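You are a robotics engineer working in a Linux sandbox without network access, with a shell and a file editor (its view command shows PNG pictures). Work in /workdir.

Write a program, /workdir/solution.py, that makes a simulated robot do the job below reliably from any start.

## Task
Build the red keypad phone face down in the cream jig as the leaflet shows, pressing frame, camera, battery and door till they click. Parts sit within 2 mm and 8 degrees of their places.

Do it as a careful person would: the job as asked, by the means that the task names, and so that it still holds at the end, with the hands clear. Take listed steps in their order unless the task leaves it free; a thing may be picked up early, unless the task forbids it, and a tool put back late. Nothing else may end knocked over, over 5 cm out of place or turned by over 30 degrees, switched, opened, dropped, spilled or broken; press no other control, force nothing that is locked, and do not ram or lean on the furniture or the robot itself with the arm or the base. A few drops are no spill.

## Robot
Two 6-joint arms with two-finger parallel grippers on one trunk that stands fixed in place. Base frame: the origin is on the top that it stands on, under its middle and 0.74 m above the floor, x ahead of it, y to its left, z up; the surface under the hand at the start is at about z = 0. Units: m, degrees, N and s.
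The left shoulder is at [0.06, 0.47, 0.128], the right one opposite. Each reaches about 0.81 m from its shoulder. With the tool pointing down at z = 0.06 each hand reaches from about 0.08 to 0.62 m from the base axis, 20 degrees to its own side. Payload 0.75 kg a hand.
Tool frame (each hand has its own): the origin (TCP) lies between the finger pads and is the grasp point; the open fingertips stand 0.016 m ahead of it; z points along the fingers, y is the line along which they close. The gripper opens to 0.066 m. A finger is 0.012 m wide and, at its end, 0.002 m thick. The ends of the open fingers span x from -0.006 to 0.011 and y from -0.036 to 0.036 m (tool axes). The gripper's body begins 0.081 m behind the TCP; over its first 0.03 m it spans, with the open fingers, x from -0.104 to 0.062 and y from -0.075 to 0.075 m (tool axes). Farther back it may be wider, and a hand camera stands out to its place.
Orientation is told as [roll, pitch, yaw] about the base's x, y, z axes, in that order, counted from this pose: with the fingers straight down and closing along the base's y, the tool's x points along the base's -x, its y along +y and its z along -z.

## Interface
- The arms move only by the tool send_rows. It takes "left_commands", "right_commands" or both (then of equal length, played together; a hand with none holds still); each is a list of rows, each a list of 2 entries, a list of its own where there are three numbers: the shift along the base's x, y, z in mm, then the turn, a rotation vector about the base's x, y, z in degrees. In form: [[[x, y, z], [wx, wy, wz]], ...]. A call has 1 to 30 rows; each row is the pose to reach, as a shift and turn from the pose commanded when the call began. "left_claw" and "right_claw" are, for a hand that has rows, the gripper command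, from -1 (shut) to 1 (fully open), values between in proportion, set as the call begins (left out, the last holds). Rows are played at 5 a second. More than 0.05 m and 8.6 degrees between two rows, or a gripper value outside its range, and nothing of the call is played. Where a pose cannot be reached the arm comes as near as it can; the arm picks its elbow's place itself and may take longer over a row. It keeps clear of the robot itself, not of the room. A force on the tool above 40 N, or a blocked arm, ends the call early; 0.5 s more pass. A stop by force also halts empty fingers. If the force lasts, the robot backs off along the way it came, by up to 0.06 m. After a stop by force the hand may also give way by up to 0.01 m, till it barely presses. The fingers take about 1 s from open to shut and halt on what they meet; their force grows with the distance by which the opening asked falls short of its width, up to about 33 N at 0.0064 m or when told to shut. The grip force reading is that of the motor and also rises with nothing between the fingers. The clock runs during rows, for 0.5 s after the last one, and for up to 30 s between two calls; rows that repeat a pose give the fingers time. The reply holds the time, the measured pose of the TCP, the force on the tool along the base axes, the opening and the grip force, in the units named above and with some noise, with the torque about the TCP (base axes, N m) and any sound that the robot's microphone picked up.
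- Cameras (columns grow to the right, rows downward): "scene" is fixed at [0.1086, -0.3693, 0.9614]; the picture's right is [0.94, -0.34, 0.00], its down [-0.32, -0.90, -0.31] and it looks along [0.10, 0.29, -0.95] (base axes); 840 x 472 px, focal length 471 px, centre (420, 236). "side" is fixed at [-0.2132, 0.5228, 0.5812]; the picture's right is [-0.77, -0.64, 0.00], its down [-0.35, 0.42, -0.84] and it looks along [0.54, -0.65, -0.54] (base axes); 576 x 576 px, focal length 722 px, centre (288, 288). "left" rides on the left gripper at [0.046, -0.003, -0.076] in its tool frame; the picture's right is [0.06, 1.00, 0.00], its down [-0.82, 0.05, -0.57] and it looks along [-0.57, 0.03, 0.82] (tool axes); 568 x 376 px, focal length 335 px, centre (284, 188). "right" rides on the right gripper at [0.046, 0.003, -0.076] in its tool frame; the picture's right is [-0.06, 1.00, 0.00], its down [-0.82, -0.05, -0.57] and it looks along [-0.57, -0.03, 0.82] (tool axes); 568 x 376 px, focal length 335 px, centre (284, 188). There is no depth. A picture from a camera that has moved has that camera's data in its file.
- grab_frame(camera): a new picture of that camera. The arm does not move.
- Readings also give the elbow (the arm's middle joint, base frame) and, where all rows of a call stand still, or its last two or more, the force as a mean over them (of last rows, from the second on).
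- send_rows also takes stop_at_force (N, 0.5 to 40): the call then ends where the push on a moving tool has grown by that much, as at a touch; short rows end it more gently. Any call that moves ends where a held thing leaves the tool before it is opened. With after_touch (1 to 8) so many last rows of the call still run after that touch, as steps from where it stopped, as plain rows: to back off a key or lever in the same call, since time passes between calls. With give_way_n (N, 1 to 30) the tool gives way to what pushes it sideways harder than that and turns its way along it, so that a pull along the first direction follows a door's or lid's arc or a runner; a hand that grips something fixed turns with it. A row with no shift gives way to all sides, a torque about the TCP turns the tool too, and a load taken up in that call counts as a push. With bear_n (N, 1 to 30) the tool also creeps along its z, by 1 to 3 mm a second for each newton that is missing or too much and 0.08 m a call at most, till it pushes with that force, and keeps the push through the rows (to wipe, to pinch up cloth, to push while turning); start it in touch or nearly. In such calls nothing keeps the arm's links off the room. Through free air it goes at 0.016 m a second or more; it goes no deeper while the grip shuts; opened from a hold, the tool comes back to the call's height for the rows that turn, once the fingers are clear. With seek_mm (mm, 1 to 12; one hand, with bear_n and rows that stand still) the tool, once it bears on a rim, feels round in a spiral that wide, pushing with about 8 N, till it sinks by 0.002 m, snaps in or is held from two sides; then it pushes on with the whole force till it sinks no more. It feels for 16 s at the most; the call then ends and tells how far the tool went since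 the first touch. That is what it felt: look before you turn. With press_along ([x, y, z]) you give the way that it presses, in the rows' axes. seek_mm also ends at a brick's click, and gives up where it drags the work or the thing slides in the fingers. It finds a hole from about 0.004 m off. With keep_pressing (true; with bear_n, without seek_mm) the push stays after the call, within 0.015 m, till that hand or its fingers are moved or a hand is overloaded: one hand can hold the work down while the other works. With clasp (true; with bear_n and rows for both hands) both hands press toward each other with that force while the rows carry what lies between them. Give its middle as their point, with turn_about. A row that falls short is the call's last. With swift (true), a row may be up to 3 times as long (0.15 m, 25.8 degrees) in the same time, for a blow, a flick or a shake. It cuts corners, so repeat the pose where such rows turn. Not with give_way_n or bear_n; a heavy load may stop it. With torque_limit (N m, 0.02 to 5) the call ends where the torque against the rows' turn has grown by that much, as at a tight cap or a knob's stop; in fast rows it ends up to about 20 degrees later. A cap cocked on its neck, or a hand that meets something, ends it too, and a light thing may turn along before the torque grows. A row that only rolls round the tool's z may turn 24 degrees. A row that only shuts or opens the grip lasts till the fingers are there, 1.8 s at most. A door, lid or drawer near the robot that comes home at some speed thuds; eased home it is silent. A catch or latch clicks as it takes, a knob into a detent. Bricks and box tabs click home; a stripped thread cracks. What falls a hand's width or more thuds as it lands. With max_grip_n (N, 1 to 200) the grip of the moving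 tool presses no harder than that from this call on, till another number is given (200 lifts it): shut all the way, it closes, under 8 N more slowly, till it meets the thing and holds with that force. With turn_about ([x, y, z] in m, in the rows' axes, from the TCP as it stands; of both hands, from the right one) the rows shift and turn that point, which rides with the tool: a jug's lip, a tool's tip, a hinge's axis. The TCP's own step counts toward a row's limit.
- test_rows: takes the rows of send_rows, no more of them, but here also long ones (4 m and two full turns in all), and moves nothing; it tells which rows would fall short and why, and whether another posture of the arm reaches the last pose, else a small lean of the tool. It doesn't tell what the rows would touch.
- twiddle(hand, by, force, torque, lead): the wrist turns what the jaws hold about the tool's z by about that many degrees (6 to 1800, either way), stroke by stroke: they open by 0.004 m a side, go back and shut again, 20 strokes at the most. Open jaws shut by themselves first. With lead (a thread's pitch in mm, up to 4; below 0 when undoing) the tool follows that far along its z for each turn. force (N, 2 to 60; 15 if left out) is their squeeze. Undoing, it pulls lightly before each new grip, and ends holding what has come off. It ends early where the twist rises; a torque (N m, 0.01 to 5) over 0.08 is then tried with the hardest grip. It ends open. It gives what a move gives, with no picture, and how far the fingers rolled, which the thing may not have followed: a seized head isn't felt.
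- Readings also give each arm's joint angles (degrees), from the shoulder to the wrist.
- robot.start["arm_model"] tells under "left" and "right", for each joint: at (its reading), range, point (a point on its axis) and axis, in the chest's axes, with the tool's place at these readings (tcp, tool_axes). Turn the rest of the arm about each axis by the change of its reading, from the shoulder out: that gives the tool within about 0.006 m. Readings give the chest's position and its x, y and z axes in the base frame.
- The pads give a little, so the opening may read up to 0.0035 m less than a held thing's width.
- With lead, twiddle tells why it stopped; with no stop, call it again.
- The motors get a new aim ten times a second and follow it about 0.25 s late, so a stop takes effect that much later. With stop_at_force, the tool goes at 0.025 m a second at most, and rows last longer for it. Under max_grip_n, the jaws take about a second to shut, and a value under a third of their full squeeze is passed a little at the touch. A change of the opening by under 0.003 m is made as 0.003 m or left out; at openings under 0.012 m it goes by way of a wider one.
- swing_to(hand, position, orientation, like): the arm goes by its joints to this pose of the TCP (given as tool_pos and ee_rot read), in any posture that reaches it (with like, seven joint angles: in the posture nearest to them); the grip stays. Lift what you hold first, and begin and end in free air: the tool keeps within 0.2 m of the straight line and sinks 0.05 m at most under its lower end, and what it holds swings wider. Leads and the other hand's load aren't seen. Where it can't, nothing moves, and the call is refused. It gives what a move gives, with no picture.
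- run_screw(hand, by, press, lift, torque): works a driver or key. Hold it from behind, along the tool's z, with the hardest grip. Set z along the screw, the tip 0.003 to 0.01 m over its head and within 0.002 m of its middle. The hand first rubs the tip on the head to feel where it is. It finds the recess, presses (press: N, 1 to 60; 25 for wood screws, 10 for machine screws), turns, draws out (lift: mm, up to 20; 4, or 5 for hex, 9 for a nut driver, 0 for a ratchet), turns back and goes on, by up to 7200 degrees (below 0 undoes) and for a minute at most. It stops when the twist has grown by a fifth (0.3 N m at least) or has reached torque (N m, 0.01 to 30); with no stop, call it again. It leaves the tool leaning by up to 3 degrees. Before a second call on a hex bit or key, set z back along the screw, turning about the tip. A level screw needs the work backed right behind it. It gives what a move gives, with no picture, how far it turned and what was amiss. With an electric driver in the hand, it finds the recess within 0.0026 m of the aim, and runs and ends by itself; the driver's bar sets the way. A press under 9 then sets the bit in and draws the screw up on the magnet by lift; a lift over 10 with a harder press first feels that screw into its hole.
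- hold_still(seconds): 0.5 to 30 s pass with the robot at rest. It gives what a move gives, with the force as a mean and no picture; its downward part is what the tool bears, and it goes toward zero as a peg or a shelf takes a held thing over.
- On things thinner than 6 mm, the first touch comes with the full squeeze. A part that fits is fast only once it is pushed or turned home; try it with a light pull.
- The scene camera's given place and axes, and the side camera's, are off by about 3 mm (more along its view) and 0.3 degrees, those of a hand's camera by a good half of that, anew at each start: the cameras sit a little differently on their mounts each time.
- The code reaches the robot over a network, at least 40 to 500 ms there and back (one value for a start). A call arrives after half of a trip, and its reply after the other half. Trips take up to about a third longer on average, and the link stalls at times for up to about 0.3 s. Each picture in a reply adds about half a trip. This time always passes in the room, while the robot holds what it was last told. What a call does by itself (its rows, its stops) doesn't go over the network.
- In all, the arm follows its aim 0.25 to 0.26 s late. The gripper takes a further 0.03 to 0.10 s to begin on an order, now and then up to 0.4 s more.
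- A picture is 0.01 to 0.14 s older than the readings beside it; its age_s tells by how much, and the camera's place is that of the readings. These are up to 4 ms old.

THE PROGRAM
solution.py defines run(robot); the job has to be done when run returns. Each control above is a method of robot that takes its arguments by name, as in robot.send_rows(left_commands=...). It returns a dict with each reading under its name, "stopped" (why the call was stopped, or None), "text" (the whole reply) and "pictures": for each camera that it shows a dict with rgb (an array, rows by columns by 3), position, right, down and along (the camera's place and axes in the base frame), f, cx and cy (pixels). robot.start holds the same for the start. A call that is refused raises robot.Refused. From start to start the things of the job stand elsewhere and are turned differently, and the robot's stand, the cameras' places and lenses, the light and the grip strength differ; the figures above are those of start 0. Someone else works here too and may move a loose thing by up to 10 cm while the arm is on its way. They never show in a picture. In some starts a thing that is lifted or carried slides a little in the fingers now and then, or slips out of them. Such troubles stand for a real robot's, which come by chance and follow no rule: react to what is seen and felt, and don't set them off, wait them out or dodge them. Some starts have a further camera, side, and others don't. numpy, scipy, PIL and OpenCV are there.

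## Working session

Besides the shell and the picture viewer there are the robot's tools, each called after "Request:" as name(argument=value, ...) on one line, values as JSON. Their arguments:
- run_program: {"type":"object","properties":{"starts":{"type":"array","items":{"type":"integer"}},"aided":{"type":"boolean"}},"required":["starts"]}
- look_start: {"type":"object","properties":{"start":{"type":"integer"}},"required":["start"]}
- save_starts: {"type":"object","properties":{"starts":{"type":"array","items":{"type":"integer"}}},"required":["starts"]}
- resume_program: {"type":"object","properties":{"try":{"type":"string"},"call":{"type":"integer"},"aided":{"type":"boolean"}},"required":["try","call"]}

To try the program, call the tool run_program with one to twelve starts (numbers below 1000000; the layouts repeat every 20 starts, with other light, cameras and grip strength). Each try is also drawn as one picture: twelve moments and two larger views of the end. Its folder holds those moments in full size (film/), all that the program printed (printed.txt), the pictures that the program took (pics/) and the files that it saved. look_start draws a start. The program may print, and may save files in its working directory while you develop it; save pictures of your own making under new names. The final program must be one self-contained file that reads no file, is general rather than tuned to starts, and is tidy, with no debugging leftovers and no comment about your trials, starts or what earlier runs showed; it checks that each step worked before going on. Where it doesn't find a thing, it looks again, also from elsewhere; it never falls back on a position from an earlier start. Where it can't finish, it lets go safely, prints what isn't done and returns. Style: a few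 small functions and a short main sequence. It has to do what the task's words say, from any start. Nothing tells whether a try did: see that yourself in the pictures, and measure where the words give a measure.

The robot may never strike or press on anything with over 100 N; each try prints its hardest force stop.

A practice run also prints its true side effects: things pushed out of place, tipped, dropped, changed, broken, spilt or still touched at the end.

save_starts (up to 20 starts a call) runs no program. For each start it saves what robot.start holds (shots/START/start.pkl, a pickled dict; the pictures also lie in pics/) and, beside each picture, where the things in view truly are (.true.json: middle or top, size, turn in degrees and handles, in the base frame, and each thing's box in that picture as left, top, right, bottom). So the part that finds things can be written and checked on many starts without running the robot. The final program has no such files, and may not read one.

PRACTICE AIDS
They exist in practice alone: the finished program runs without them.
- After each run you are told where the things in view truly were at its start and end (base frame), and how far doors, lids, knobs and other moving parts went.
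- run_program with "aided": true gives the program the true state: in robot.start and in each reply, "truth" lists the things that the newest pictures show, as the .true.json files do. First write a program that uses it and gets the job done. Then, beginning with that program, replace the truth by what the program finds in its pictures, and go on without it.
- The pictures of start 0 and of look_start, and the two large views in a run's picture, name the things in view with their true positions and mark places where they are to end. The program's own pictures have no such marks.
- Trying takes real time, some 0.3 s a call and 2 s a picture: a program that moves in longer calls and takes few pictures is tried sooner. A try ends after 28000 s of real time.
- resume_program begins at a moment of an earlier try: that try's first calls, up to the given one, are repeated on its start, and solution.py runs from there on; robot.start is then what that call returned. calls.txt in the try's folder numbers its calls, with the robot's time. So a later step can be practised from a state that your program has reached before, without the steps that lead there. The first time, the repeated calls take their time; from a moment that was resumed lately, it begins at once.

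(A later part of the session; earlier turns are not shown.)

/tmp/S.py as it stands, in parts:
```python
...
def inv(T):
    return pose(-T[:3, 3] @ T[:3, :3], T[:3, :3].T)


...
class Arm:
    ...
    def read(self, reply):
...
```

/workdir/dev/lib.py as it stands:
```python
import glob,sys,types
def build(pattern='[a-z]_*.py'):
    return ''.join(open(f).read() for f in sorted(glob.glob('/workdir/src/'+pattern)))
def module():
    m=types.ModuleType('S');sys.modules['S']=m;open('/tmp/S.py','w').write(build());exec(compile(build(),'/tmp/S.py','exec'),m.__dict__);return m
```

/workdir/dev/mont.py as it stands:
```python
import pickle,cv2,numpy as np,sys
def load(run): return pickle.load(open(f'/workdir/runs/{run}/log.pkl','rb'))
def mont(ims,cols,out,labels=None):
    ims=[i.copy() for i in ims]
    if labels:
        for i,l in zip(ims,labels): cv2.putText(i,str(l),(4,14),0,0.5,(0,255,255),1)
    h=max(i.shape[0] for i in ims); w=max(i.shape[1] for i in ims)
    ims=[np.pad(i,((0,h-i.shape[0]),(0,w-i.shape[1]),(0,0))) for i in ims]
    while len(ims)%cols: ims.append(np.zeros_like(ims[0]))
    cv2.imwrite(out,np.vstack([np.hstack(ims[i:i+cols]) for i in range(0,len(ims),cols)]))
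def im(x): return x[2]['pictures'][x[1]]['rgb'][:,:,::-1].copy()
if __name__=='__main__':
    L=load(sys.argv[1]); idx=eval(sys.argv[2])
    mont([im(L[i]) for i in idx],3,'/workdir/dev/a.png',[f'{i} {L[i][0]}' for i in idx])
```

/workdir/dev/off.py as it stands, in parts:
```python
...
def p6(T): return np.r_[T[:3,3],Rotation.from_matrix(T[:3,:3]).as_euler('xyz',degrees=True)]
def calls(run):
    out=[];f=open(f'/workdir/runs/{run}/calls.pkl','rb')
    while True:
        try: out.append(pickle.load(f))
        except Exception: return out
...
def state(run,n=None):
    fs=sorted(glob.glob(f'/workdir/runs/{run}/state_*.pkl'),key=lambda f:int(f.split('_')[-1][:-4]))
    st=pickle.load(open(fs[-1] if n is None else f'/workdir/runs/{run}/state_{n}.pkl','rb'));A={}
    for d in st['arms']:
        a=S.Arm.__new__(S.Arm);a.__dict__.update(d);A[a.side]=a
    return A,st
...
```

Request:
run_program(starts=[1,2,4], aided=true)

```text
start 1: the program ran to its end; ended at 816 s after 543 calls; force stops 0; side effects: none; picture: runs/028_start1/film.png
truly, at the start (base frame, m): front housing middle [0.251, 0.195, 0.02], turned -91.0 degrees; rubber keymat middle [0.329, 0.231, 0.018], turned -91.0 degrees; display module middle [0.328, 0.155, 0.018], turned -91.0 degrees; earpiece middle [0.192, -0.112, 0.018], turned -113.0 degrees; microphone middle [0.172, -0.159, 0.018], turned -113.0 degrees; keypad circuit board middle [0.409, 0.193, 0.017], turned -91.0 degrees; loudspeaker middle [0.26, -0.141, 0.018], turned -113.0 degrees; vibration motor middle [0.239, -0.192, 0.018], turned -113.0 degrees; sim card middle [0.219, -0.238, 0.016], turned -113.0 degrees; middle frame middle [0.109, 0.086, 0.005], turned 160.0 degrees; camera module middle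 [0.153, -0.205, 0.019], turned -113.0 degrees; keypad battery middle [0.312, -0.218, 0.019], turned -113.0 degrees; battery door middle [0.383, 0.028, 0.004], turned -61.0 degrees; housing parts rest middle [0.331, 0.194, 0.008], turned -91.0 degrees; small parts rest middle [0.248, -0.19, 0.008], turned -113.0 degrees; button cap middle [0.34, 0.365, 0.015], turned -90.0 degrees
truly, at the end (base frame, m): front housing middle [0.26, 0.01, 0.016], turned -90.0 degrees; rubber keymat middle [0.26, 0.033, 0.015], turned -90.0 degrees; display module middle [0.26, -0.012, 0.015], turned -90.0 degrees; earpiece middle [0.26, -0.039, 0.015], turned -90.0 degrees; microphone middle [0.26, 0.059, 0.015], turned -90.0 degrees; keypad circuit board middle [0.26, 0.01, 0.018], turned -90.0 degrees; loudspeaker middle [0.251, 0.048, 0.025], turned -89.0 degrees; vibration motor middle [0.272, 0.051, 0.023], turned -89.0 degrees; sim card middle [0.219, -0.238, 0.016], turned -113.0 degrees; middle frame middle [0.26, 0.01, 0.02], turned -90.0 degrees; camera module middle [0.26, -0.032, 0.024], turned -91.0 degrees; keypad battery middle [0.312, -0.218, 0.019], turned -113.0 degrees; battery door middle [0.383, 0.028, 0.004], turned -61.0 degrees; charge indicator middle [0.235, 0.365, 0.014], turned -90.0 degrees; torch module middle [0.29, 0.365, 0.014], turned -90.0 degrees; spring plate middle [0.24, 0.46, 0.018], turned -90.0 degrees
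272.  51.  21.  25. -89.   0.]
FIT #431 t644 vibration motor
   rec #433 loudspeaker 0.96 [ 261.75 -136.5    14.34    0.12    0.09 -112.86]
   rec #435 loudspeaker 1.00 [ 260.7  -136.19   14.93    0.08   -0.22 -112.86]
 located #435 loudspeaker right [ 260.59 -136.57   15.91 -112.82] true [ 260. -141.   16.   21. -113.    0.]
   settle True 4 calls [ 0.53 -0.09  0.02 -0.18 -0.04 -0.19]
 picked #441 width 17.0 force 5.8 hold [  -1.55    0.     -1.82   -0.18   -0.33 -179.87]
   aim #443 0.60 1.00 1.00 hold [  -1.46   -0.05   -1.82   -0.19    0.31 -179.87] on seat [ 0.14 -5.64  6.6  -0.13  0.01  0.26] base [-0.51 -0.09  0.15]
   settle True 3 calls [ 0.99 -0.31  0.45  0.07  0.1   0.18]
   settle True 9 calls [0.14 0.03 0.05 0.07 0.09 0.07]
   aim #456 0.62 1.00 1.00 hold [  -1.82   -0.06   -1.75   -0.18    1.58 -179.88] on seat [-0.52  0.15  3.59 -0.05  1.25  0.12] base [ 0.29 -0.12  0.11]
 inspect #461 True 0.42 [ 0.86  0.24  0.07  0.08  0.1  -0.  ] true [251.  47.  21.  28. -89.   8.]
   settle True 3 calls [-0.19 -0.32 -0.9  -0.02  0.14  0.09]
 press #468 1.30 False F 3
   rec #472 loudspeaker None None
   rec #476 loudspeaker None None
   rec #483 loudspeaker None None
   rec #487 loudspeaker None None
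   rec #493 loudspeaker None None
   rec #499 loudspeaker None None
   rec #503 loudspeaker None None
   rec #511 loudspeaker None None
   rec #515 loudspeaker None None
   rec #523 loudspeaker None None
   rec #531 loudspeaker None None
   rec #537 loudspeaker None None
Traceback (most recent call last):
  File "solution.py", line 978, in run
    try: (main or final_run)(SPY)
         ~~~~~~~~~~~~~~~~~~~^^^^^
  File "solution.py", line 994, in main
    for p in b.parts: b.fit(p)
                      ~~~~~^^^
  File "solution.py", line 938, in new
    n0 = SPY.n; r = old(*a, **k); fn(r, n0, *a, **k); return r
                    ~~~^^^^^^^^^
  File "solution.py", line 868, in fit
    self.pick(part)
    ~~~~~~~~~^^^^^^
  File "solution.py", line 938, in new
    n0 = SPY.n; r = old(*a, **k); fn(r, n0, *a, **k); return r
                    ~~~^^^^^^^^^
  File "solution.py", line 768, in pick
    self.locate(part)
    ~~~~~~~~~~~^^^^^^
  File "solution.py", line 938, in new
    n0 = SPY.n; r = old(*a, **k); fn(r, n0, *a, **k); return r
                    ~~~^^^^^^^^^
  File "solution.py", line 765, in locate
    raise Trouble("the %s is not to be found" % part.name)
<run_path>.Trouble: the loudspeaker is not to be found

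calls 543 sim 816.3 real 870 cpu 35

start 2: the program ran to its end; ended at 530 s after 327 calls; force stops 0; side effects: none; picture: runs/028_start2/film.png
truly, at the start (base frame, m): front housing middle [0.307, 0.204, 0.02], turned -90.0 degrees; rubber keymat middle [0.385, 0.242, 0.018], turned -90.0 degrees; display module middle [0.386, 0.166, 0.018], turned -90.0 degrees; earpiece middle [0.14, -0.218, 0.018], turned -65.0 degrees; microphone middle [0.161, -0.263, 0.018], turned -65.0 degrees; keypad circuit board middle [0.465, 0.206, 0.017], turned -90.0 degrees; loudspeaker middle [0.207, -0.187, 0.018], turned -65.0 degrees; vibration motor middle [0.23, -0.236, 0.018], turned -65.0 degrees; sim card middle [0.251, -0.282, 0.016], turned -65.0 degrees; middle frame middle [0.182, -0.022, 0.005], turned 76.0 degrees; camera module middle [0.182, -0.309, 0.019], turned -65.0 degrees; keypad battery middle [0.298, -0.199, 0.019], turned -65.0 degrees; battery door middle [0.367, 0.013, 0.004], turned 82.0 degrees; housing parts rest middle [0.387, 0.205, 0.008], turned -90.0 degrees; small parts rest middle [0.235, -0.229, 0.008], turned -65.0 degrees; keypad phone leaflet middle [0.614, 0.046, 0.133], turned -90.0 degrees
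truly, at the end (base frame, m): front housing middle [0.26, 0.01, 0.016], turned -90.0 degrees; rubber keymat middle [0.259, 0.033, 0.015], turned -90.0 degrees; display module middle [0.26, -0.012, 0.015], turned -90.0 degrees; earpiece middle [0.14, -0.218, 0.018], turned -65.0 degrees; microphone middle [0.26, 0.059, 0.015], turned -90.0 degrees; keypad circuit board middle [0.465, 0.206, 0.017], turned -90.0 degrees; loudspeaker middle [0.207, -0.187, 0.018], turned -65.0 degrees; vibration motor middle [0.23, -0.236, 0.018], turned -65.0 degrees; sim card middle [0.251, -0.282, 0.016], turned -65.0 degrees; middle frame middle [0.182, -0.022, 0.005], turned 76.0 degrees; camera module middle [0.182, -0.309, 0.019], turned -65.0 degrees; keypad battery middle [0.298, -0.199, 0.019], turned -65.0 degrees; battery door middle [0.367, 0.013, 0.004], turned 82.0 degrees; charge indicator middle [0.235, 0.365, 0.014], turned -90.0 degrees; torch module middle [0.29, 0.365, 0.014], turned -90.0 degrees; spring plate middle [0.24, 0.46, 0.018], turned -90.0 degrees
.  16.  21. -91.   8.]
   settle False 24 calls [-0.43 -0.73 -0.18  0.01 -0.14 -0.06]
Setback with the microphone: the fingers missed it
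   rec #226 microphone 0.75 [261.15  52.49   7.95   0.1    0.01 -83.59]
   rec #228 microphone None None
   rec #230 microphone None None
   rec #234 microphone None None
   rec #241 microphone 0.79 [266.83  52.41  -0.     0.12  -0.02 -88.83]
   rec #243 microphone 0.81 [257.23  55.52  17.23   0.16   0.05 -88.62]
   rec #245 microphone None None
   rec #249 microphone None None
   rec #257 microphone 0.79 [267.45  52.63  -0.38   0.09  -0.06 -91.31]
   rec #259 microphone 0.75 [257.46  58.12  23.52  -0.03   0.12 -98.13]
   rec #261 microphone 0.83 [266.64  49.41   0.39   0.1    0.02 -93.01]
   rec #263 microphone 0.78 [256.86  51.15   8.06  -0.18  -0.02 -83.49]
   rec #265 microphone None None
   rec #269 microphone None None
   rec #273 microphone 0.83 [267.79  53.46   0.02   0.14  -0.04 -92.35]
   rec #275 microphone 0.78 [256.72  51.51   8.63  -0.23  -0.14 -94.53]
   rec #277 microphone 0.75 [256.77  55.    15.3   -0.02   0.07 -98.27]
   rec #279 microphone None None
   rec #281 microphone 0.79 [266.15  51.     0.49   0.14   0.07 -93.51]
   rec #283 microphone 0.72 [258.18  58.23  23.2    0.03   0.14 -93.39]
   rec #291 microphone None None
   rec #299 microphone None None
   rec #305 microphone None None
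   rec #311 microphone None None
   rec #315 microphone None None
   rec #319 microphone None None
   rec #325 microphone None None
Traceback (most recent call last):
  File "solution.py", line 978, in run
    try: (main or final_run)(SPY)
         ~~~~~~~~~~~~~~~~~~~^^^^^
  File "solution.py", line 994, in main
    for p in b.parts: b.fit(p)
                      ~~~~~^^^
  File "solution.py", line 938, in new
    n0 = SPY.n; r = old(*a, **k); fn(r, n0, *a, **k); return r
                    ~~~^^^^^^^^^
  File "solution.py", line 868, in fit
    self.pick(part)
    ~~~~~~~~~^^^^^^
  File "solution.py", line 938, in new
    n0 = SPY.n; r = old(*a, **k); fn(r, n0, *a, **k); return r
                    ~~~^^^^^^^^^
  File "solution.py", line 768, in pick
    self.locate(part)
    ~~~~~~~~~~~^^^^^^
  File "solution.py", line 938, in new
    n0 = SPY.n; r = old(*a, **k); fn(r, n0, *a, **k); return r
                    ~~~^^^^^^^^^
  File "solution.py", line 765, in locate
    raise Trouble("the %s is not to be found" % part.name)
<run_path>.Trouble: the microphone is not to be found

calls 327 sim 530.0 real 551 cpu 31

start 4: the program ran to its end; ended at 302 s after 163 calls; force stops 0; side effects: none; picture: runs/028_start4/film.png
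truly, at the start (base frame, m): front housing middle [0.119, 0.138, 0.02], turned -97.0 degrees; rubber keymat middle [0.201, 0.165, 0.018], turned -97.0 degrees; display module middle [0.192, 0.09, 0.018], turned -97.0 degrees; earpiece middle [0.147, -0.182, 0.018], turned -99.0 degrees; microphone middle [0.139, -0.232, 0.018], turned -99.0 degrees; keypad circuit board middle [0.276, 0.119, 0.017], turned -97.0 degrees; loudspeaker middle [0.22, -0.195, 0.018], turned -99.0 degrees; vibration motor middle [0.211, -0.249, 0.018], turned -99.0 degrees; sim card middle [0.203, -0.298, 0.016], turned -99.0 degrees; middle frame middle [0.368, -0.074, 0.005], turned 152.0 degrees; camera module middle [0.131, -0.281, 0.019], turned -99.0 degrees; keypad battery middle [0.289, -0.257, 0.019], turned -99.0 degrees; battery door middle [0.174, -0.037, 0.004], turned -96.0 degrees; housing parts rest middle [0.198, 0.128, 0.008], turned -97.0 degrees; small parts rest middle [0.22, -0.245, 0.008], turned -99.0 degrees; keypad phone leaflet middle [0.602, -0.07, 0.133], turned -94.0 degrees
truly, at the end (base frame, m): front housing middle [0.256, -0.116, 0.018], turned -90.0 degrees; rubber keymat middle [0.201, 0.165, 0.018], turned -97.0 degrees; display module middle [0.192, 0.09, 0.018], turned -97.0 degrees; earpiece middle [0.147, -0.182, 0.018], turned -99.0 degrees; microphone middle [0.139, -0.232, 0.018], turned -99.0 degrees; keypad circuit board middle [0.276, 0.119, 0.017], turned -97.0 degrees; loudspeaker middle [0.22, -0.195, 0.018], turned -99.0 degrees; vibration motor middle [0.211, -0.249, 0.018], turned -99.0 degrees; sim card middle [0.203, -0.298, 0.016], turned -99.0 degrees; middle frame middle [0.368, -0.074, 0.005], turned 152.0 degrees;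 camera module middle [0.131, -0.281, 0.019], turned -99.0 degrees; keypad battery middle [0.289, -0.257, 0.019], turned -99.0 degrees; battery door middle [0.174, -0.037, 0.004], turned -96.0 degrees; small parts rest middle [0.22, -0.245, 0.008], turned -99.0 degrees; housing parts rest middle [0.198, 0.128, 0.008], turned -97.0 degrees; charge indicator middle [0.235, 0.265, 0.014], turned -90.0 degrees
0.04  0.07 -0.01 -0.38  0.29] [258.49 -89.49  11.99   0.     0.   -89.66] t 65.7
cal left [ 0.76  0.15 -0.09 -0.73  0.22 -2.27 -0.02  1.81  1.08 -0.01  0.19 -0.2   0.33 -0.28] [254.54 -91.04  11.59   0.01  -0.02 -90.39] t 92.6
   rec #44 front housing 0.81 [115.61 137.56  15.78  -0.82  -0.39 -97.05]
   rec #47 front housing 0.92 [115.33 137.75  15.94  -0.23  -0.03 -97.36]
 located #47 front housing left [115.44 137.68  15.74 -97.26] true [119. 138.  16.  23. -97.   0.]
   settle True 6 calls [-0.06  0.23 -0.04 -0.05 -0.1  -0.07]
 picked #55 width 47.3 force 11.6 hold [   0.96    0.     -2.01   -0.11    3.09 -179.92]
   aim #57 0.95 0.99 hold [  0.67  -0.    -2.14  -0.21   2.99 179.94] on seat [-2.52  0.26  7.83 -0.24  0.37 -0.18] base [0. 0. 0.]
   settle True 4 calls [ 0.69  0.25 -0.42  0.05  0.15 -0.03]
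   settle False 24 calls [ 0.02  0.12  1.96 -0.08  0.33 -0.05]
   aim #86 0.89 0.99 hold [ -0.26   0.01  -1.93  -0.11  -2.31 179.78] on seat [ 0.94 -0.09  5.45  0.33 -5.49 -0.26] base [0. 0. 0.]
   settle False 24 calls [-0.12  2.64  0.6  -0.11  0.41  0.21]
   aim #111 0.16 0.94 hold [  -1.22   -0.08   -1.32   -0.22   -5.16 -179.44] on seat [ 1.68 -2.39  4.06  0.05 -3.3   0.99] base [0. 0. 0.]
   settle False 24 calls [ 8.72  2.5  -3.63 -0.52  1.5  -0.1 ]
   aim #136 0.18 0.96 hold [  -0.87   -0.12   -1.34   -0.21   -7.51 -179.71] on seat [-9.6  -2.74  0.21  0.53 -3.92 -0.45] base [0. 0. 0.]
   settle False 24 calls [12.26  4.61 -4.25 -1.02  3.26 -0.09]
   aim #161 0.17 0.95 hold [  -1.22   -0.04   -1.09   -0.28   -7.   -179.56] on seat [-12.35  -4.14   0.69   0.8   -2.78  -0.05] base [0. 0. 0.]
Traceback (most recent call last):
  File "solution.py", line 978, in run
    try: (main or final_run)(SPY)
         ~~~~~~~~~~~~~~~~~~~^^^^^
  File "solution.py", line 994, in main
    for p in b.parts: b.fit(p)
                      ~~~~~^^^
  File "solution.py", line 938, in new
    n0 = SPY.n; r = old(*a, **k); fn(r, n0, *a, **k); return r
                    ~~~^^^^^^^^^
  File "solution.py", line 871, in fit
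    seat = self.inspect(part)
  File "solution.py", line 938, in new
    n0 = SPY.n; r = old(*a, **k); fn(r, n0, *a, **k); return r
                    ~~~^^^^^^^^^
  File "solution.py", line 823, in inspect
    arm.travel(goal)
    ~~~~~~~~~~^^^^^^
  File "solution.py", line 503, in travel
    raise Trouble("a place is out of the %s arm's reach" % self.side)
<run_path>.Trouble: a place is out of the left arm's reach

calls 163 sim 302.2 real 327 cpu 27
```

```bash
cd /workdir; cat runs/028_start4/printed.txt | head -30; echo; grep -v "rec #" runs/028_start2/printed.txt | head -80; cat dev/off.py
```

```text
survey [('jig', array([255., -95.,  12., -90.])), ('fron', array([117., 144.,   0., -97.])), ('disp', array([189.,  88.,  16., -95.])), ('keym', array([200., 171.,   0., -98.])), ('circ', array([273., 116.,  16., -97.])), ('midd', array([365., -77.,   0., 152.])), ('batt', array([ 287., -260.,   16., -100.])), ('batt', array([172., -40.,   0., -97.]))]
cal right [ 0.38 -0.49 -0.11 -0.28  0.17  3.05 -0.43  0.91  1.41  0.04  0.07 -0.01 -0.38  0.29] [258.49 -89.49  11.99   0.     0.   -89.66] t 65.7
cal left [ 0.76  0.15 -0.09 -0.73  0.22 -2.27 -0.02  1.81  1.08 -0.01  0.19 -0.2   0.33 -0.28] [254.54 -91.04  11.59   0.01  -0.02 -90.39] t 92.6
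   rec #44 front housing 0.81 [115.61 137.56  15.78  -0.82  -0.39 -97.05]
   rec #47 front housing 0.92 [115.33 137.75  15.94  -0.23  -0.03 -97.36]
 located #47 front housing left [115.44 137.68  15.74 -97.26] true [119. 138.  16.  23. -97.   0.]
   settle True 6 calls [-0.06  0.23 -0.04 -0.05 -0.1  -0.07]
 picked #55 width 47.3 force 11.6 hold [   0.96    0.     -2.01   -0.11    3.09 -179.92]
   aim #57 0.95 0.99 hold [  0.67  -0.    -2.14  -0.21   2.99 179.94] on seat [-2.52  0.26  7.83 -0.24  0.37 -0.18] base [0. 0. 0.]
   settle True 4 calls [ 0.69  0.25 -0.42  0.05  0.15 -0.03]
   settle False 24 calls [ 0.02  0.12  1.96 -0.08  0.33 -0.05]
   aim #86 0.89 0.99 hold [ -0.26   0.01  -1.93  -0.11  -2.31 179.78] on seat [ 0.94 -0.09  5.45  0.33 -5.49 -0.26] base [0. 0. 0.]
   settle False 24 calls [-0.12  2.64  0.6  -0.11  0.41  0.21]
   aim #111 0.16 0.94 hold [  -1.22   -0.08   -1.32   -0.22   -5.16 -179.44] on seat [ 1.68 -2.39  4.06  0.05 -3.3   0.99] base [0. 0. 0.]
   settle False 24 calls [ 8.72  2.5  -3.63 -0.52  1.5  -0.1 ]
   aim #136 0.18 0.96 hold [  -0.87   -0.12   -1.34   -0.21   -7.51 -179.71] on seat [-9.6  -2.74  0.21  0.53 -3.92 -0.45] base [0. 0. 0.]
   settle False 24 calls [12.26  4.61 -4.25 -1.02  3.26 -0.09]
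   aim #161 0.17 0.95 hold [  -1.22   -0.04   -1.09   -0.28   -7.   -179.56] on seat [-12.35  -4.14   0.69   0.8   -2.78  -0.05] base [0. 0. 0.]
Traceback (most recent call last):
  File "solution.py", line 978, in run
    try: (main or final_run)(SPY)
         ~~~~~~~~~~~~~~~~~~~^^^^^
  File "solution.py", line 994, in main
    for p in b.parts: b.fit(p)
                      ~~~~~^^^
  File "solution.py", line 938, in new
    n0 = SPY.n; r = old(*a, **k); fn(r, n0, *a, **k); return r
                    ~~~^^^^^^^^^
  File "solution.py", line 871, in fit
    seat = self.inspect(part)

survey [('jig', array([255.,   2.,  12., -90.])), ('fron', array([309., 203.,   0., -90.])), ('disp', array([388., 165.,   0., -90.])), ('keym', array([382., 235.,  16., -90.])), ('circ', array([469., 205.,   0., -92.])), ('midd', array([175., -31.,  16.,  75.])), ('batt', array([ 297., -205.,   16.,  -64.])), ('batt', array([364.,   8.,   0.,  81.]))]
cal right [ 0.73 -0.66 -0.07 -2.3   0.88 -1.62  0.34  0.54  3.86 -0.02 -0.26  0.1  -0.48  0.43] [257.84   8.11  12.11  -0.    -0.   -89.86] t 54.6
cal left [ 0.74 -0.34 -0.31  1.28 -1.38 -1.67 -1.23  0.67 -0.95  0.15  0.17 -0.26  0.11  0.3 ] [256.62   5.22  12.12  -0.     0.   -91.38] t 100.7
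 located #53 front housing left [308.5  198.57  15.94 -90.98] true [307. 204.  16.  23. -90.   0.]
   settle True 3 calls [ 0.06  0.22  0.1   0.11 -0.19 -0.13]
 picked #58 width 47.3 force 11.9 hold [ 0.59  0.   -2.01  0.03 -0.    0.13]
   aim #60 1.00 1.00 hold [ 0.76  0.06 -2.06 -0.07  0.06  0.14] on seat [-0.38 -1.4  12.53 -0.23  0.21 -0.13] base [0. 0. 0.]
   settle True 3 calls [-0.15 -0.43  0.43  0.03  0.19  0.18]
   settle True 5 calls [-0.17  0.02  0.32  0.15  0.06  0.09]
   aim #69 1.00 1.00 hold [ 0.75  0.06 -2.06 -0.09  0.1   0.14] on seat [-0.31  0.33  3.28  0.1   0.06  0.16] base [0. 0. 0.]
   settle True 8 calls [-0.1   0.01  0.38  0.06  0.09 -0.09]
   aim #78 0.98 0.99 hold [ 0.75  0.07 -2.05 -0.07  0.11  0.13] on seat [-0.12 -0.08  3.56  0.14  0.11 -0.18] base [0. 0. 0.]
 inspect #82 True 0.99 [-0.04 -0.1  -0.1  -0.18 -0.1  -0.16] true [260.  10.  12.  19. -90.   0.]
   settle True 2 calls [ 0.16  0.39 -0.16 -0.02 -0.03  0.12]
 press #88 -0.17 True F 3
 inspect #90 True 0.99 [ 0.01 -0.14 -0.09 -0.05 -0.11 -0.16] true [260.  10.  12.  19. -90.   0.]
FIT #90 t158 front housing
 located #94 display left [385.99 158.61  17.12 -91.09] true [386. 166.  16.  19. -90.   0.]
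   settle True 2 calls [-0.56  0.55 -0.07  0.01  0.19  0.16]
 picked #98 width 33.6 force 6.4 hold [ 0.93  0.   -1.52  0.16 -0.34 -0.16]
   aim #100 0.82 1.00 1.00 hold [ 0.91  0.02 -1.78  0.06  1.42  0.01] on seat [-0.07 -2.7  11.68 -0.31  1.83 -0.06] base [-0.05 -0.14 -0.26]
   settle True 2 calls [-0.84  0.57  1.01  0.06 -0.09 -0.19]
   settle True 2 calls [ 0.22 -0.09 -0.38  0.16 -0.4   0.03]
   aim #105 0.87 0.99 0.99 hold [ 0.93  0.04 -1.89  0.07  1.92  0.13] on seat [-0.11  0.03  2.57  0.11  0.22  0.07] base [ 0.07 -0.14 -0.18]
 inspect #109 True 0.89 [ 0.05 -0.    0.16  0.07  1.83  0.15] true [260. -11.  13.  16. -90.   0.]
   settle True 3 calls [-0.08  0.44 -0.71  0.22 -0.23 -0.18]
 press #116 0.56 True F 3
 inspect #118 True 0.91 [0.04 0.01 0.16 0.14 1.8  0.11] true [260. -11.  13.  16. -90.   0.]
FIT #118 t198 display
 located #122 keymat left [386.98 234.34  16.66 -91.15] true [385. 242.  16.  19. -90.   0.]
   settle True 2 calls [-0.7  -0.54 -0.23 -0.19  0.18 -0.28]
 picked #126 width 35.6 force 4.5 hold [-0.01  0.   -0.9  -0.2  -0.04 -0.02]
   aim #128 0.83 1.00 0.95 hold [ 0.16  0.16 -0.4   0.57 -0.61 -0.48] on seat [-0.77 -1.43 10.57  0.74 -0.42 -0.62] base [-0.13 -0.08 -0.15]
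   settle True 2 calls [-0.78  0.71 -0.55  0.03 -0.03  0.01]
   settle True 6 calls [-0.17 -0.23  0.35  0.03 -0.03  0.1 ]
   aim #137 0.95 1.00 0.97 hold [ 0.09  0.2  -0.2   1.22 -1.05 -0.32] on seat [ 0.2   0.15  3.95  0.7  -0.54  0.1 ] base [-0.68 -0.35  0.02]
 inspect #141 True 0.97 [ 0.35  0.17  0.22 -1.54 -0.69  0.19] true [260.  32.  13.  17. -89.   0.]
   settle True 2 calls [ 0.16 -0.45  0.26  0.1   0.09  0.04]
 press #147 0.57 True F 3
 inspect #149 True 0.97 [ 0.2   0.15  0.26 -1.12 -0.65  0.31] true [260.  32.  13.  17. -89.   0.]
FIT #149 t242 keymat
 located #155 microphone right [ 158.74 -265.44   16.75  -64.83] true [ 161. -263.   16.   19.  -65.    0.]
   settle True 4 calls [ 0.   -0.38  0.28 -0.18 -0.05 -0.28]
 picked #161 width 7.0 force 23.6 hold [   0.54    0.     -1.39   -0.32    0.06 -179.74]
   aim #163 0.71 1.00 0.98 hold [  -0.43    0.01   -1.42   -0.3     0.43 -179.73] on seat [ 1.07 -1.62  8.77 -0.33  0.    0.03] base [-0.51 -0.34  0.02]
   settle True 3 calls [ 0.12 -0.14 -1.17  0.07  0.24 -0.1 ]
   settle True 5 calls [-0.01 -0.03  0.22 -0.01  0.16 -0.08]
   aim #172 0.72 1.00 0.98 hold [  -0.42    0.02   -1.42   -0.29    0.67 -179.73] on seat [ 0.35 -0.17  3.43  0.02  0.04 -0.04] base [-0.51 -0.34  0.02]
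 inspect #176 True 0.67 [ 0.21 -0.11 -0.03  0.01  0.26 -0.58] true [259.  59.  13.  16. -90.   0.]
   settle True 4 calls [ 0.12 -0.52  0.02 -0.02 -0.01 -0.12]
 press #184 0.60 True F 3
 inspect #186 False 0.25 [-0.44  0.04  0.02 -0.03  0.   -0.9 ] true [261.  66.  16.  21. -91.   8.]
 located #196 microphone left [259.19  61.02  17.64 -92.3 ] true [261.  66.  16.  21. -91.   8.]
   settle False 24 calls [-0.43 -0.73 -0.18  0.01 -0.14 -0.06]
Setback with the microphone: the fingers missed it
Traceback (most recent call last):
  File "solution.py", line 978, in run
    try: (main or final_run)(SPY)
         ~~~~~~~~~~~~~~~~~~~^^^^^
  File "solution.py", line 994, in main
    for p in b.parts: b.fit(p)
                      ~~~~~^^^
  File "solution.py", line 938, in new
    n0 = SPY.n; r = old(*a, **k); fn(r, n0, *a, **k); return r
                    ~~~^^^^^^^^^
  File "solution.py", line 868, in fit
    self.pick(part)
    ~~~~~~~~~^^^^^^
  File "solution.py", line 938, in new
    n0 = SPY.n; r = old(*a, **k); fn(r, n0, *a, **k); return r
                    ~~~^^^^^^^^^
  File "solution.py", line 768, in pick
    self.locate(part)
    ~~~~~~~~~~~^^^^^^
  File "solution.py", line 938, in new
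    n0 = SPY.n; r = old(*a, **k); fn(r, n0, *a, **k); return r
                    ~~~^^^^^^^^^
  File "solution.py", line 765, in locate
    raise Trouble("the %s is not to be found" % part.name)
<run_path>.Trouble: the microphone is not to be found
import lib;S=lib.module()
import pickle,numpy as np,cv2,glob,types
from scipy.spatial.transform import Rotation
np.set_printoptions(precision=2,suppress=True,linewidth=200)
def p6(T): return np.r_[T[:3,3],Rotation.from_matrix(T[:3,:3]).as_euler('xyz',degrees=True)]
def calls(run):
    out=[];f=open(f'/workdir/runs/{run}/calls.pkl','rb')
    while True:
        try: out.append(pickle.load(f))
        except Exception: return out
def views(run): return pickle.load(open(f'/workdir/runs/{run}/views.pkl','rb'))
def state(run,n=None):
    fs=sorted(glob.glob(f'/workdir/runs/{run}/state_*.pkl'),key=lambda f:int(f.split('_')[-1][:-4]))
    st=pickle.load(open(fs[-1] if n is None else f'/workdir/runs/{run}/state_{n}.pkl','rb'));A={}
    for d in st['arms']:
        a=S.Arm.__new__(S.Arm);a.__dict__.update(d);A[a.side]=a
    return A,st
def view(C,rec,arm=None):
    n,side,q,op,T=rec;v=S.View(C[n][2]['pictures'][side]);v.pose=T if arm is None else arm.camera_at(q,arm.error)
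    if arm is None: return v
    v.bare=v.without();H=arm.hand_at(q)
    return v.without(*[S.carry(H,S.finger(b,op,s)) for b in(S.BLADE,S.KNUCKLE) for s in(1,-1)])
def bgr(v,g=.8): return np.ascontiguousarray((np.clip(v.image,0,1)**g*255).astype('u1')[:,:,::-1])
def overlay(v,items,box=None,k=2,g=.8):
    a=bgr(v,g);a[v.clear<.5]//=2
    x0,y0,x1,y1=box or (0,0,a.shape[1],a.shape[0]);a=cv2.resize(a[y0:y1,x0:x1],None,fx=k,fy=k,interpolation=cv2.INTER_CUBIC)
    for edges,T in items:
        Tc=S.inv(v.pose)@T;d,J,sh,ok=S.trace(v,edges,Tc,1.5)
        for u,e,o,s in zip(v.pixels(S.carry(Tc,S.facing(edges,S.inv(Tc)[:3,3]))),d,ok,sh):
            if s: cv2.circle(a,tuple(np.round(((u-(x0,y0)+.5)*k-.5)*16).astype(int).tolist()),14,(0,255,0) if o and abs(e)<.7 else (0,0,255),-1,cv2.LINE_AA,4)
    return a
from mont import mont
def rect(v,T,z,box,k=10,g=.6):
    x0,x1,y0,y1=box
    X,Y=np.meshgrid(np.arange(x0,x1,1/k),np.arange(y1,y0,-1/k));P=np.stack([X,Y,0*X+z],-1)
    a=S.lookup(v.image,v.pixels(S.carry(S.inv(v.pose)@T,P)));a=np.ascontiguousarray((np.clip(a,0,1)**g*255).astype('u1')[:,:,::-1])
    for x in range(int(np.ceil(x0)),int(x1)+1):
        u=int((x-x0)*k);cv2.line(a,(u,0),(u,9 if x%5==0 else 4),(0,255,255),1)
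        if x%10==0: cv2.putText(a,str(x),(u-8,22),0,.4,(0,255,255),1)
    for y in range(int(np.ceil(y0)),int(y1)+1):
        u=int((y1-y)*k);cv2.line(a,(0,u),(9 if y%5==0 else 4,u),(0,255,255),1)
        if y%10==0: cv2.putText(a,str(y),(11,u+4),0,.4,(0,255,255),1)
    return a
def jigviews(run,stn=None,lo=0):
    """views of a run with pose given in the jig's frame"""
    C=calls(run);A,st=state(run,stn);jig,_=S.kit();out=[]
    for rec in views(run):
        if rec[0]<lo: continue
        arm=A[rec[1]];v=view(C,rec,arm);j=S.Sighting(v,jig.edges,arm.jig,(1.5,1.5,1,.3,.3,.5),(6,4,3,2,1.5,1.5))
        v.pose=S.inv(j.pose)@v.pose;v.n=rec[0];v.j=j;v.off=S.local_gap(j.pose,arm.jig);out.append(v)
    return out
def fitedges(vs,f,x0,free=None,T=np.eye(4),verbose=True):
    x=np.array(x0,float);free=list(range(len(x))) if free is None else free
    for reach in (5,3,2,1.5,1.5):
        rows=[];rhs=[];E=f(*x);tot=0
        for v in vs:
            Tc=S.inv(v.pose)@T;d,J,sh,ok=S.trace(v,E,Tc,reach);eye=S.inv(Tc)[:3,3];P=S.facing(E,eye);tot+=sh.sum()
            cols=[]
            for i in free:
                y=x.copy();y[i]+=1e-3;E2=f(*y)
                if len(E2)!=len(E): y[i]-=2e-3;E2=f(*y);cols.append(np.sum(J[:,:3]*(P-S.facing(E2,eye)),1)/1e-3)
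                else: cols.append(np.sum(J[:,:3]*(S.facing(E2,eye)-P),1)/1e-3)
            rows.append(np.array(cols).T[ok]);rhs.append(d[ok])
        J=np.vstack(rows);d=np.concatenate(rhs);s=np.zeros(len(free))
        for _ in range(6):
            w=1/(1+((d-J@s)/max(.5,.3*reach))**2)**2;H=J.T*w@J+np.eye(len(free))*.5;s=np.linalg.solve(H,J.T*w@d)
        x[free]+=s
    r=d-J@s
    if verbose: print(x,'in %.2f med %.2f'%(np.sum(abs(r)<.7)/tot,np.median(abs(r))))
    return x
```

View /workdir/runs/028_start4/film.png

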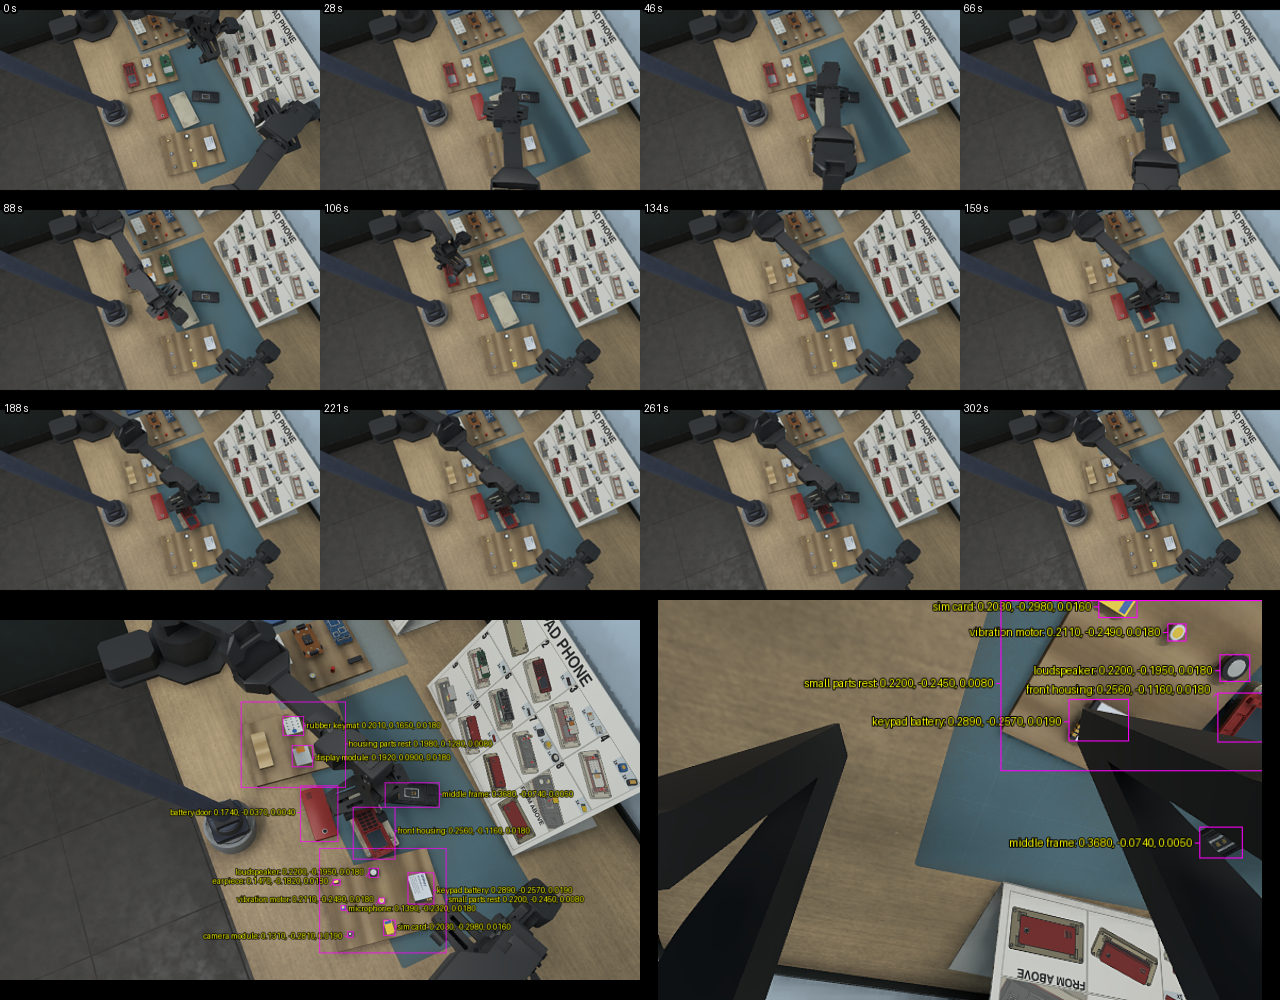

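```bash
cd /workdir/dev; cat > q1.py <<'E'
from off import *
import sys
run=sys.argv[1];a,b=int(sys.argv[2]),int(sys.argv[3]);side=sys.argv[4]
C=calls(run);A,st=state(run);arm=A[side];arm.robot=None
for n in range(a,b):
    name,kw,r=C[n]
    if name=='grab_frame':
        print(n,'grab',[(t['name'][:8],np.round(np.array(t['centre'])*1000,1),t['foot_top_z'],t['yaw'],t['tilt']) for t in r.get('truth',[]) if sys.argv[5] in t['name']]);continue
    arm.read(r);print(n,name[:5],len(kw.get(side+'_commands',[])),'t%.1f'%r['t'],p6(S.inv(arm.jig)@arm.hand),arm.q.round(2),np.array(r[side+'_wrist_force']),'%.1f'%arm.opening,r[side+'_grasp_force'])
E
python q1.py 028_start4 55 112 left 'front'
```

```text
55 send_ 3 t121.9 [-227.85 -140.41   18.23   -0.16    2.87  173.38] [ 78.92   3.77 122.25   2.08  50.58 164.09] [ 0.3  1.7 -3.1] 47.3 11.6
56 send_ 14 t125.3 [ -1.77   0.45  10.08   0.08   2.52 179.9 ] [ 69.45  54.87  37.36   2.07  84.89 161.87] [-3.4  7.8 -1.1] 47.3 11.4
57 grab [('front ho', array([260., -88.,  24.]), [0.02, 0.028], -90.0, 1)]
58 send_ 5 t127.1 [  -1.29    0.59    6.18    0.11    2.46 -179.95] [ 69.45  55.25  37.35   2.08  84.56 162.01] [-2.   7.1 -2.4] 47.3 11.4
59 send_ 4 t128.5 [  -0.74    0.83    3.19    0.03    2.64 -179.95] [ 69.46  55.27  37.9    2.06  83.8  162.  ] [  6.2 -14.1   0.5] 47.3 12.3
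60 send_ 4 t129.9 [  -0.61   -0.6     9.8    -0.02    2.84 -179.96] [ 69.58  54.64  37.87   2.08  84.26 162.13] [-4.5 11.3 -1.5] 47.3 11.6
61 send_ 4 t131.3 [   0.05   -0.07    7.8    -0.11    3.04 -179.96] [ 69.57  54.69  38.17   2.06  83.7  162.11] [ 0.  -1.2 -0.6] 47.3 11.2
62 send_ 4 t132.7 [  -1.2    -0.71    4.58    0.06    2.68 -179.95] [ 69.57  54.8   38.56   2.1   83.59 162.11] [-3.1  8.9 -1.9] 47.3 11.2
63 send_ 4 t134.1 [   0.12   -0.28    2.59    0.01    2.72 -179.96] [ 69.59  55.34  37.88   2.07  83.67 162.12] [-0.4  0.  -1. ] 47.3 11.6
64 send_ 4 t135.4 [   0.22   -0.21    2.48    0.07    2.68 -179.95] [ 69.57  55.48  37.63   2.11  83.84 162.11] [-0.9  1.2 -1.1] 47.3 11.3
65 send_ 4 t136.8 [  -0.23   -0.38    6.88    0.03    2.67 -179.96] [ 69.58  55.17  37.39   2.07  84.39 162.13] [-2.   5.8 -0.8] 47.3 12.1
66 send_ 4 t138.2 [   1.66    0.4     4.58   -0.03    2.87 -179.96] [ 69.57  55.76  36.69   2.08  84.29 162.12] [-1.3  5.6 -1.8] 47.3 11.2
67 send_ 4 t139.6 [   1.88    0.5     4.79   -0.04    2.94 -179.96] [ 69.56  55.76  36.67   2.09  84.25 162.12] [ 1.6 -3.9  0.1] 47.3 11.8
68 send_ 4 t141.0 [  -0.31   -0.32    5.17    0.09    2.55 -179.95] [ 69.57  55.39  37.28   2.08  84.41 162.12] [-3.8  9.7 -1.4] 47.3 11.5
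69 send_ 4 t142.4 [   1.33    0.34    4.09   -0.1     3.   -179.96] [ 69.57  55.4   37.5    2.06  83.7  162.11] [  3.9 -10.4   1.1] 47.3 11.4
70 send_ 4 t143.8 [  -0.18   -0.21    4.38    0.08    2.6  -179.95] [ 69.56  55.41  37.41   2.09  84.22 162.11] [-2.4  4.8 -1.5] 47.3 11.8
71 send_ 4 t145.2 [  -0.37   -0.21    5.28    0.08    2.59 -179.95] [ 69.55  55.32  37.41   2.09  84.31 162.11] [-2.7  6.   0. ] 47.3 11.6
72 send_ 4 t146.6 [   0.8     0.24    3.89   -0.08    2.91 -179.96] [ 69.57  55.32  37.69   2.05  83.68 162.11] [  3.9 -10.5   0. ] 47.3 11.1
73 send_ 4 t148.0 [   0.48   -0.3     7.98   -0.01    2.82 -179.97] [ 69.59  55.19  37.14   2.09  84.45 162.13] [-3.5 11.4 -0.9] 47.3 11.6
74 send_ 4 t149.3 [  1.3   -0.1    7.48   0.01   2.79 179.93] [ 69.6   55.62  36.41   2.09  84.8  162.04] [-3.6  9.9 -1.6] 47.3 11.2
75 send_ 4 t150.7 [  0.74  -0.32   3.68   0.07   2.69 179.93] [ 69.59  55.63  37.11   2.12  84.2  162.03] [ 0.4 -1.1 -0.9] 47.3 11.2
76 send_ 4 t152.1 [  0.08   0.89   5.08   0.08   2.65 179.95] [ 69.46  55.58  36.95   2.12  84.46 161.91] [ 0.6 -0.3 -1.2] 47.3 11.9
77 send_ 4 t153.5 [   0.39   -0.01    2.97    0.08    2.65 -179.95] [ 69.56  55.61  37.28   2.11  84.09 162.11] [-2.7  5.6 -0.2] 47.3 11.4
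78 send_ 4 t154.9 [   1.11    0.43    2.88   -0.01    2.89 -179.94] [ 69.54  55.56  37.42   2.11  83.75 162.1 ] [  4.2 -11.   -0.8] 47.3 11.7
79 send_ 4 t156.3 [  -0.3    -0.01    3.38    0.1     2.59 -179.94] [ 69.54  55.42  37.57   2.11  84.05 162.09] [-1.3  3.6 -1.2] 47.3 11.4
80 send_ 4 t157.7 [  -0.18    0.01    7.7    -0.02    2.91 -179.94] [ 69.54  54.84  37.89   2.1   83.98 162.1 ] [-4.5 12.5 -0.4] 47.3 11.5
81 send_ 4 t159.1 [   0.55    0.42    2.29   -0.01    2.83 -179.94] [ 69.53  55.43  37.77   2.09  83.57 162.09] [ 1.3 -4.5 -1. ] 47.3 11.3
82 send_ 4 t160.5 [   0.88   -0.09    3.29   -0.03    2.92 -179.96] [ 69.58  55.33  37.78   2.1   83.58 162.12] [  3.4 -11.7   0.8] 47.3 11.1
83 send_ 4 t161.9 [  0.84   0.4    8.5   -0.12   3.04 179.85] [ 69.55  55.04  37.36   2.06  84.15 161.91] [-0.6  1.5 -0.1] 47.3 11.8
84 send_ 4 t163.2 [   0.03   -0.14    2.51   -0.13    2.95 -179.97] [ 69.59  54.92  38.72   2.02  82.99 162.11] [ 2.7 -7.2  0. ] 47.3 11.8
85 send_ 4 t164.6 [   0.6     0.06    7.21   -0.24    3.22 -179.98] [ 69.59  54.6   38.46   2.    83.28 162.12] [ 0.7 -1.4  1. ] 47.3 12.0
86 grab [('front ho', array([260., -91.,  22.]), [0.012, 0.031], -90.0, 6)]
87 send_ 6 t166.6 [  -0.31   -0.21    8.6    -0.05   -1.67 -179.55] [ 70.13  66.51  14.6    0.52  99.89 163.14] [-1.9  4.4  0.3] 47.3 11.8
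88 send_ 4 t168.2 [ -23.81   -5.16    3.08   -0.13   -2.09 -179.61] [ 69.89  52.51  43.17   0.3   85.68 162.91] [ 1.8 -3.9  1. ] 47.3 11.5
89 send_ 10 t170.8 [  -1.1     1.17    9.91   -0.06   -1.67 -179.52] [ 69.98  66.23  14.9    0.51  99.87 163.01] [-1.6  5.2  0.6] 47.3 11.7
90 send_ 5 t172.3 [  -0.6     0.18    0.89    0.05   -1.92 -179.94] [ 70.08  66.06  16.99   0.52  98.21 162.71] [-0.5  0.3 -0.6] 47.3 11.5
91 send_ 4 t174.0 [ -33.87   -9.55    4.28   -0.37   -1.32 -179.83] [ 69.96  48.04  51.46   0.33  81.05 162.78] [ 3.3 -6.8  2. ] 47.3 11.8
92 send_ 13 t177.2 [   0.03    2.27    5.73   -0.26   -1.5  -179.22] [ 69.96  66.24  15.69   0.39  98.85 163.29] [ 0.9 -3.3  0.1] 47.3 11.4
93 send_ 5 t178.8 [  -0.25    1.17    9.11   -0.05   -1.48 -179.58] [ 69.98  66.27  14.97   0.58  99.57 162.97] [-1.7  5.7  0.4] 47.3 11.4
94 send_ 4 t180.5 [ -20.19   -0.47   13.72   -1.32    0.73 -179.48] [ 69.64  49.92  46.1    0.12  82.29 162.84] [  6.4 -16.    4.7] 47.3 11.6
95 send_ 11 t183.3 [  -0.81    0.02    2.1    -0.02   -1.87 -179.65] [ 70.11  65.44  17.99   0.48  97.76 163.01] [ 3.2 -8.6  0.3] 47.3 11.8
96 send_ 4 t184.9 [ -28.1   -10.15   10.27   -0.61   -0.22 -179.92] [ 70.15  48.06  50.27   0.47  81.11 162.87] [ 0.1 -1.9  2.6] 47.6 12.5
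97 send_ 12 t187.8 [   1.87    0.13    9.31   -0.26   -1.13 -179.62] [ 70.17  66.83  13.81   0.5   99.78 163.11] [ 0.1 -1.3  1.2] 47.3 11.6
98 send_ 6 t189.7 [  -0.69   -0.9     1.79    0.05   -1.93 -179.74] [ 70.18  65.57  17.79   0.52  97.91 163.  ] [ 3.1 -8.7  0.1] 47.3 12.4
99 send_ 4 t191.2 [ -29.41  -10.95    4.82   -0.16   -1.4  -179.92] [ 70.18  49.28  49.01   0.5   82.42 162.88] [ 0.5 -3.4  2.6] 47.3 11.5
100 send_ 12 t194.2 [  -0.51   -0.97    1.7    -0.02   -1.89 -179.56] [ 70.21  65.42  18.1    0.48  97.69 163.21] [ 3.6 -7.8  0.7] 47.3 11.4
101 send_ 4 t195.8 [-32.54 -12.05   4.74  -0.06  -1.66 179.98] [ 70.17  48.61  50.3    0.51  82.08 162.78] [-2.4  7.4  0.2] 47.3 11.7
102 send_ 12 t198.8 [  -1.37   -1.2     1.79    0.02   -1.91 -179.66] [ 70.19  64.4   20.14   0.51  96.72 163.1 ] [ 4.6 -9.6  0. ] 47.3 11.9
103 send_ 4 t200.2 [-29.75 -11.07   4.72  -0.06  -1.62 179.84] [ 70.17  49.45  48.71   0.52  82.79 162.63] [ 1.  -1.3  2.5] 47.3 11.4
104 send_ 11 t203.0 [   0.22   -0.38    1.79   -0.04   -1.8  -179.53] [ 70.18  66.48  15.98   0.49  98.68 163.2 ] [ 3.4 -7.2  1.2] 47.3 11.9
105 send_ 4 t204.8 [-37.6  -12.69   6.79  -0.2   -1.08 179.73] [ 70.04  46.47  53.94   0.56  79.98 162.4 ] [0.5 0.7 4.7] 47.3 11.1
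106 send_ 14 t208.2 [  -0.62    0.6    12.32   -0.13   -1.52 -179.41] [ 70.05  66.31  14.28   0.5  100.25 163.19] [-1.9  3.7  1.2] 47.3 12.0
107 send_ 6 t209.9 [ -1.89   0.12   8.9    0.06  -2.01 179.99] [ 70.05  66.46  14.65   0.5  100.24 162.6 ] [-1.4  2.7 -1. ] 47.3 11.6
108 send_ 6 t211.7 [  -1.27    0.15    7.3     0.03   -1.9  -179.62] [ 70.06  66.3   15.28   0.52  99.67 163.  ] [-1.5  2.4 -0.3] 47.3 11.6
109 send_ 4 t213.3 [-21.39 -10.22   5.04  -0.07  -1.66 179.91] [ 70.38  52.13  43.52   0.5   85.33 162.89] [-0.4  0.7  0.8] 47.3 11.6
110 send_ 9 t215.7 [   0.01   -2.5     5.38   -0.04   -1.87 -179.52] [ 70.37  66.02  16.2    0.48  98.98 163.4 ] [ 0.9 -2.5 -0.8] 47.3 11.5
111 grab [('front ho', array([ 258., -130.,   22.]), [0.016, 0.029], -89.0, 3)]
```

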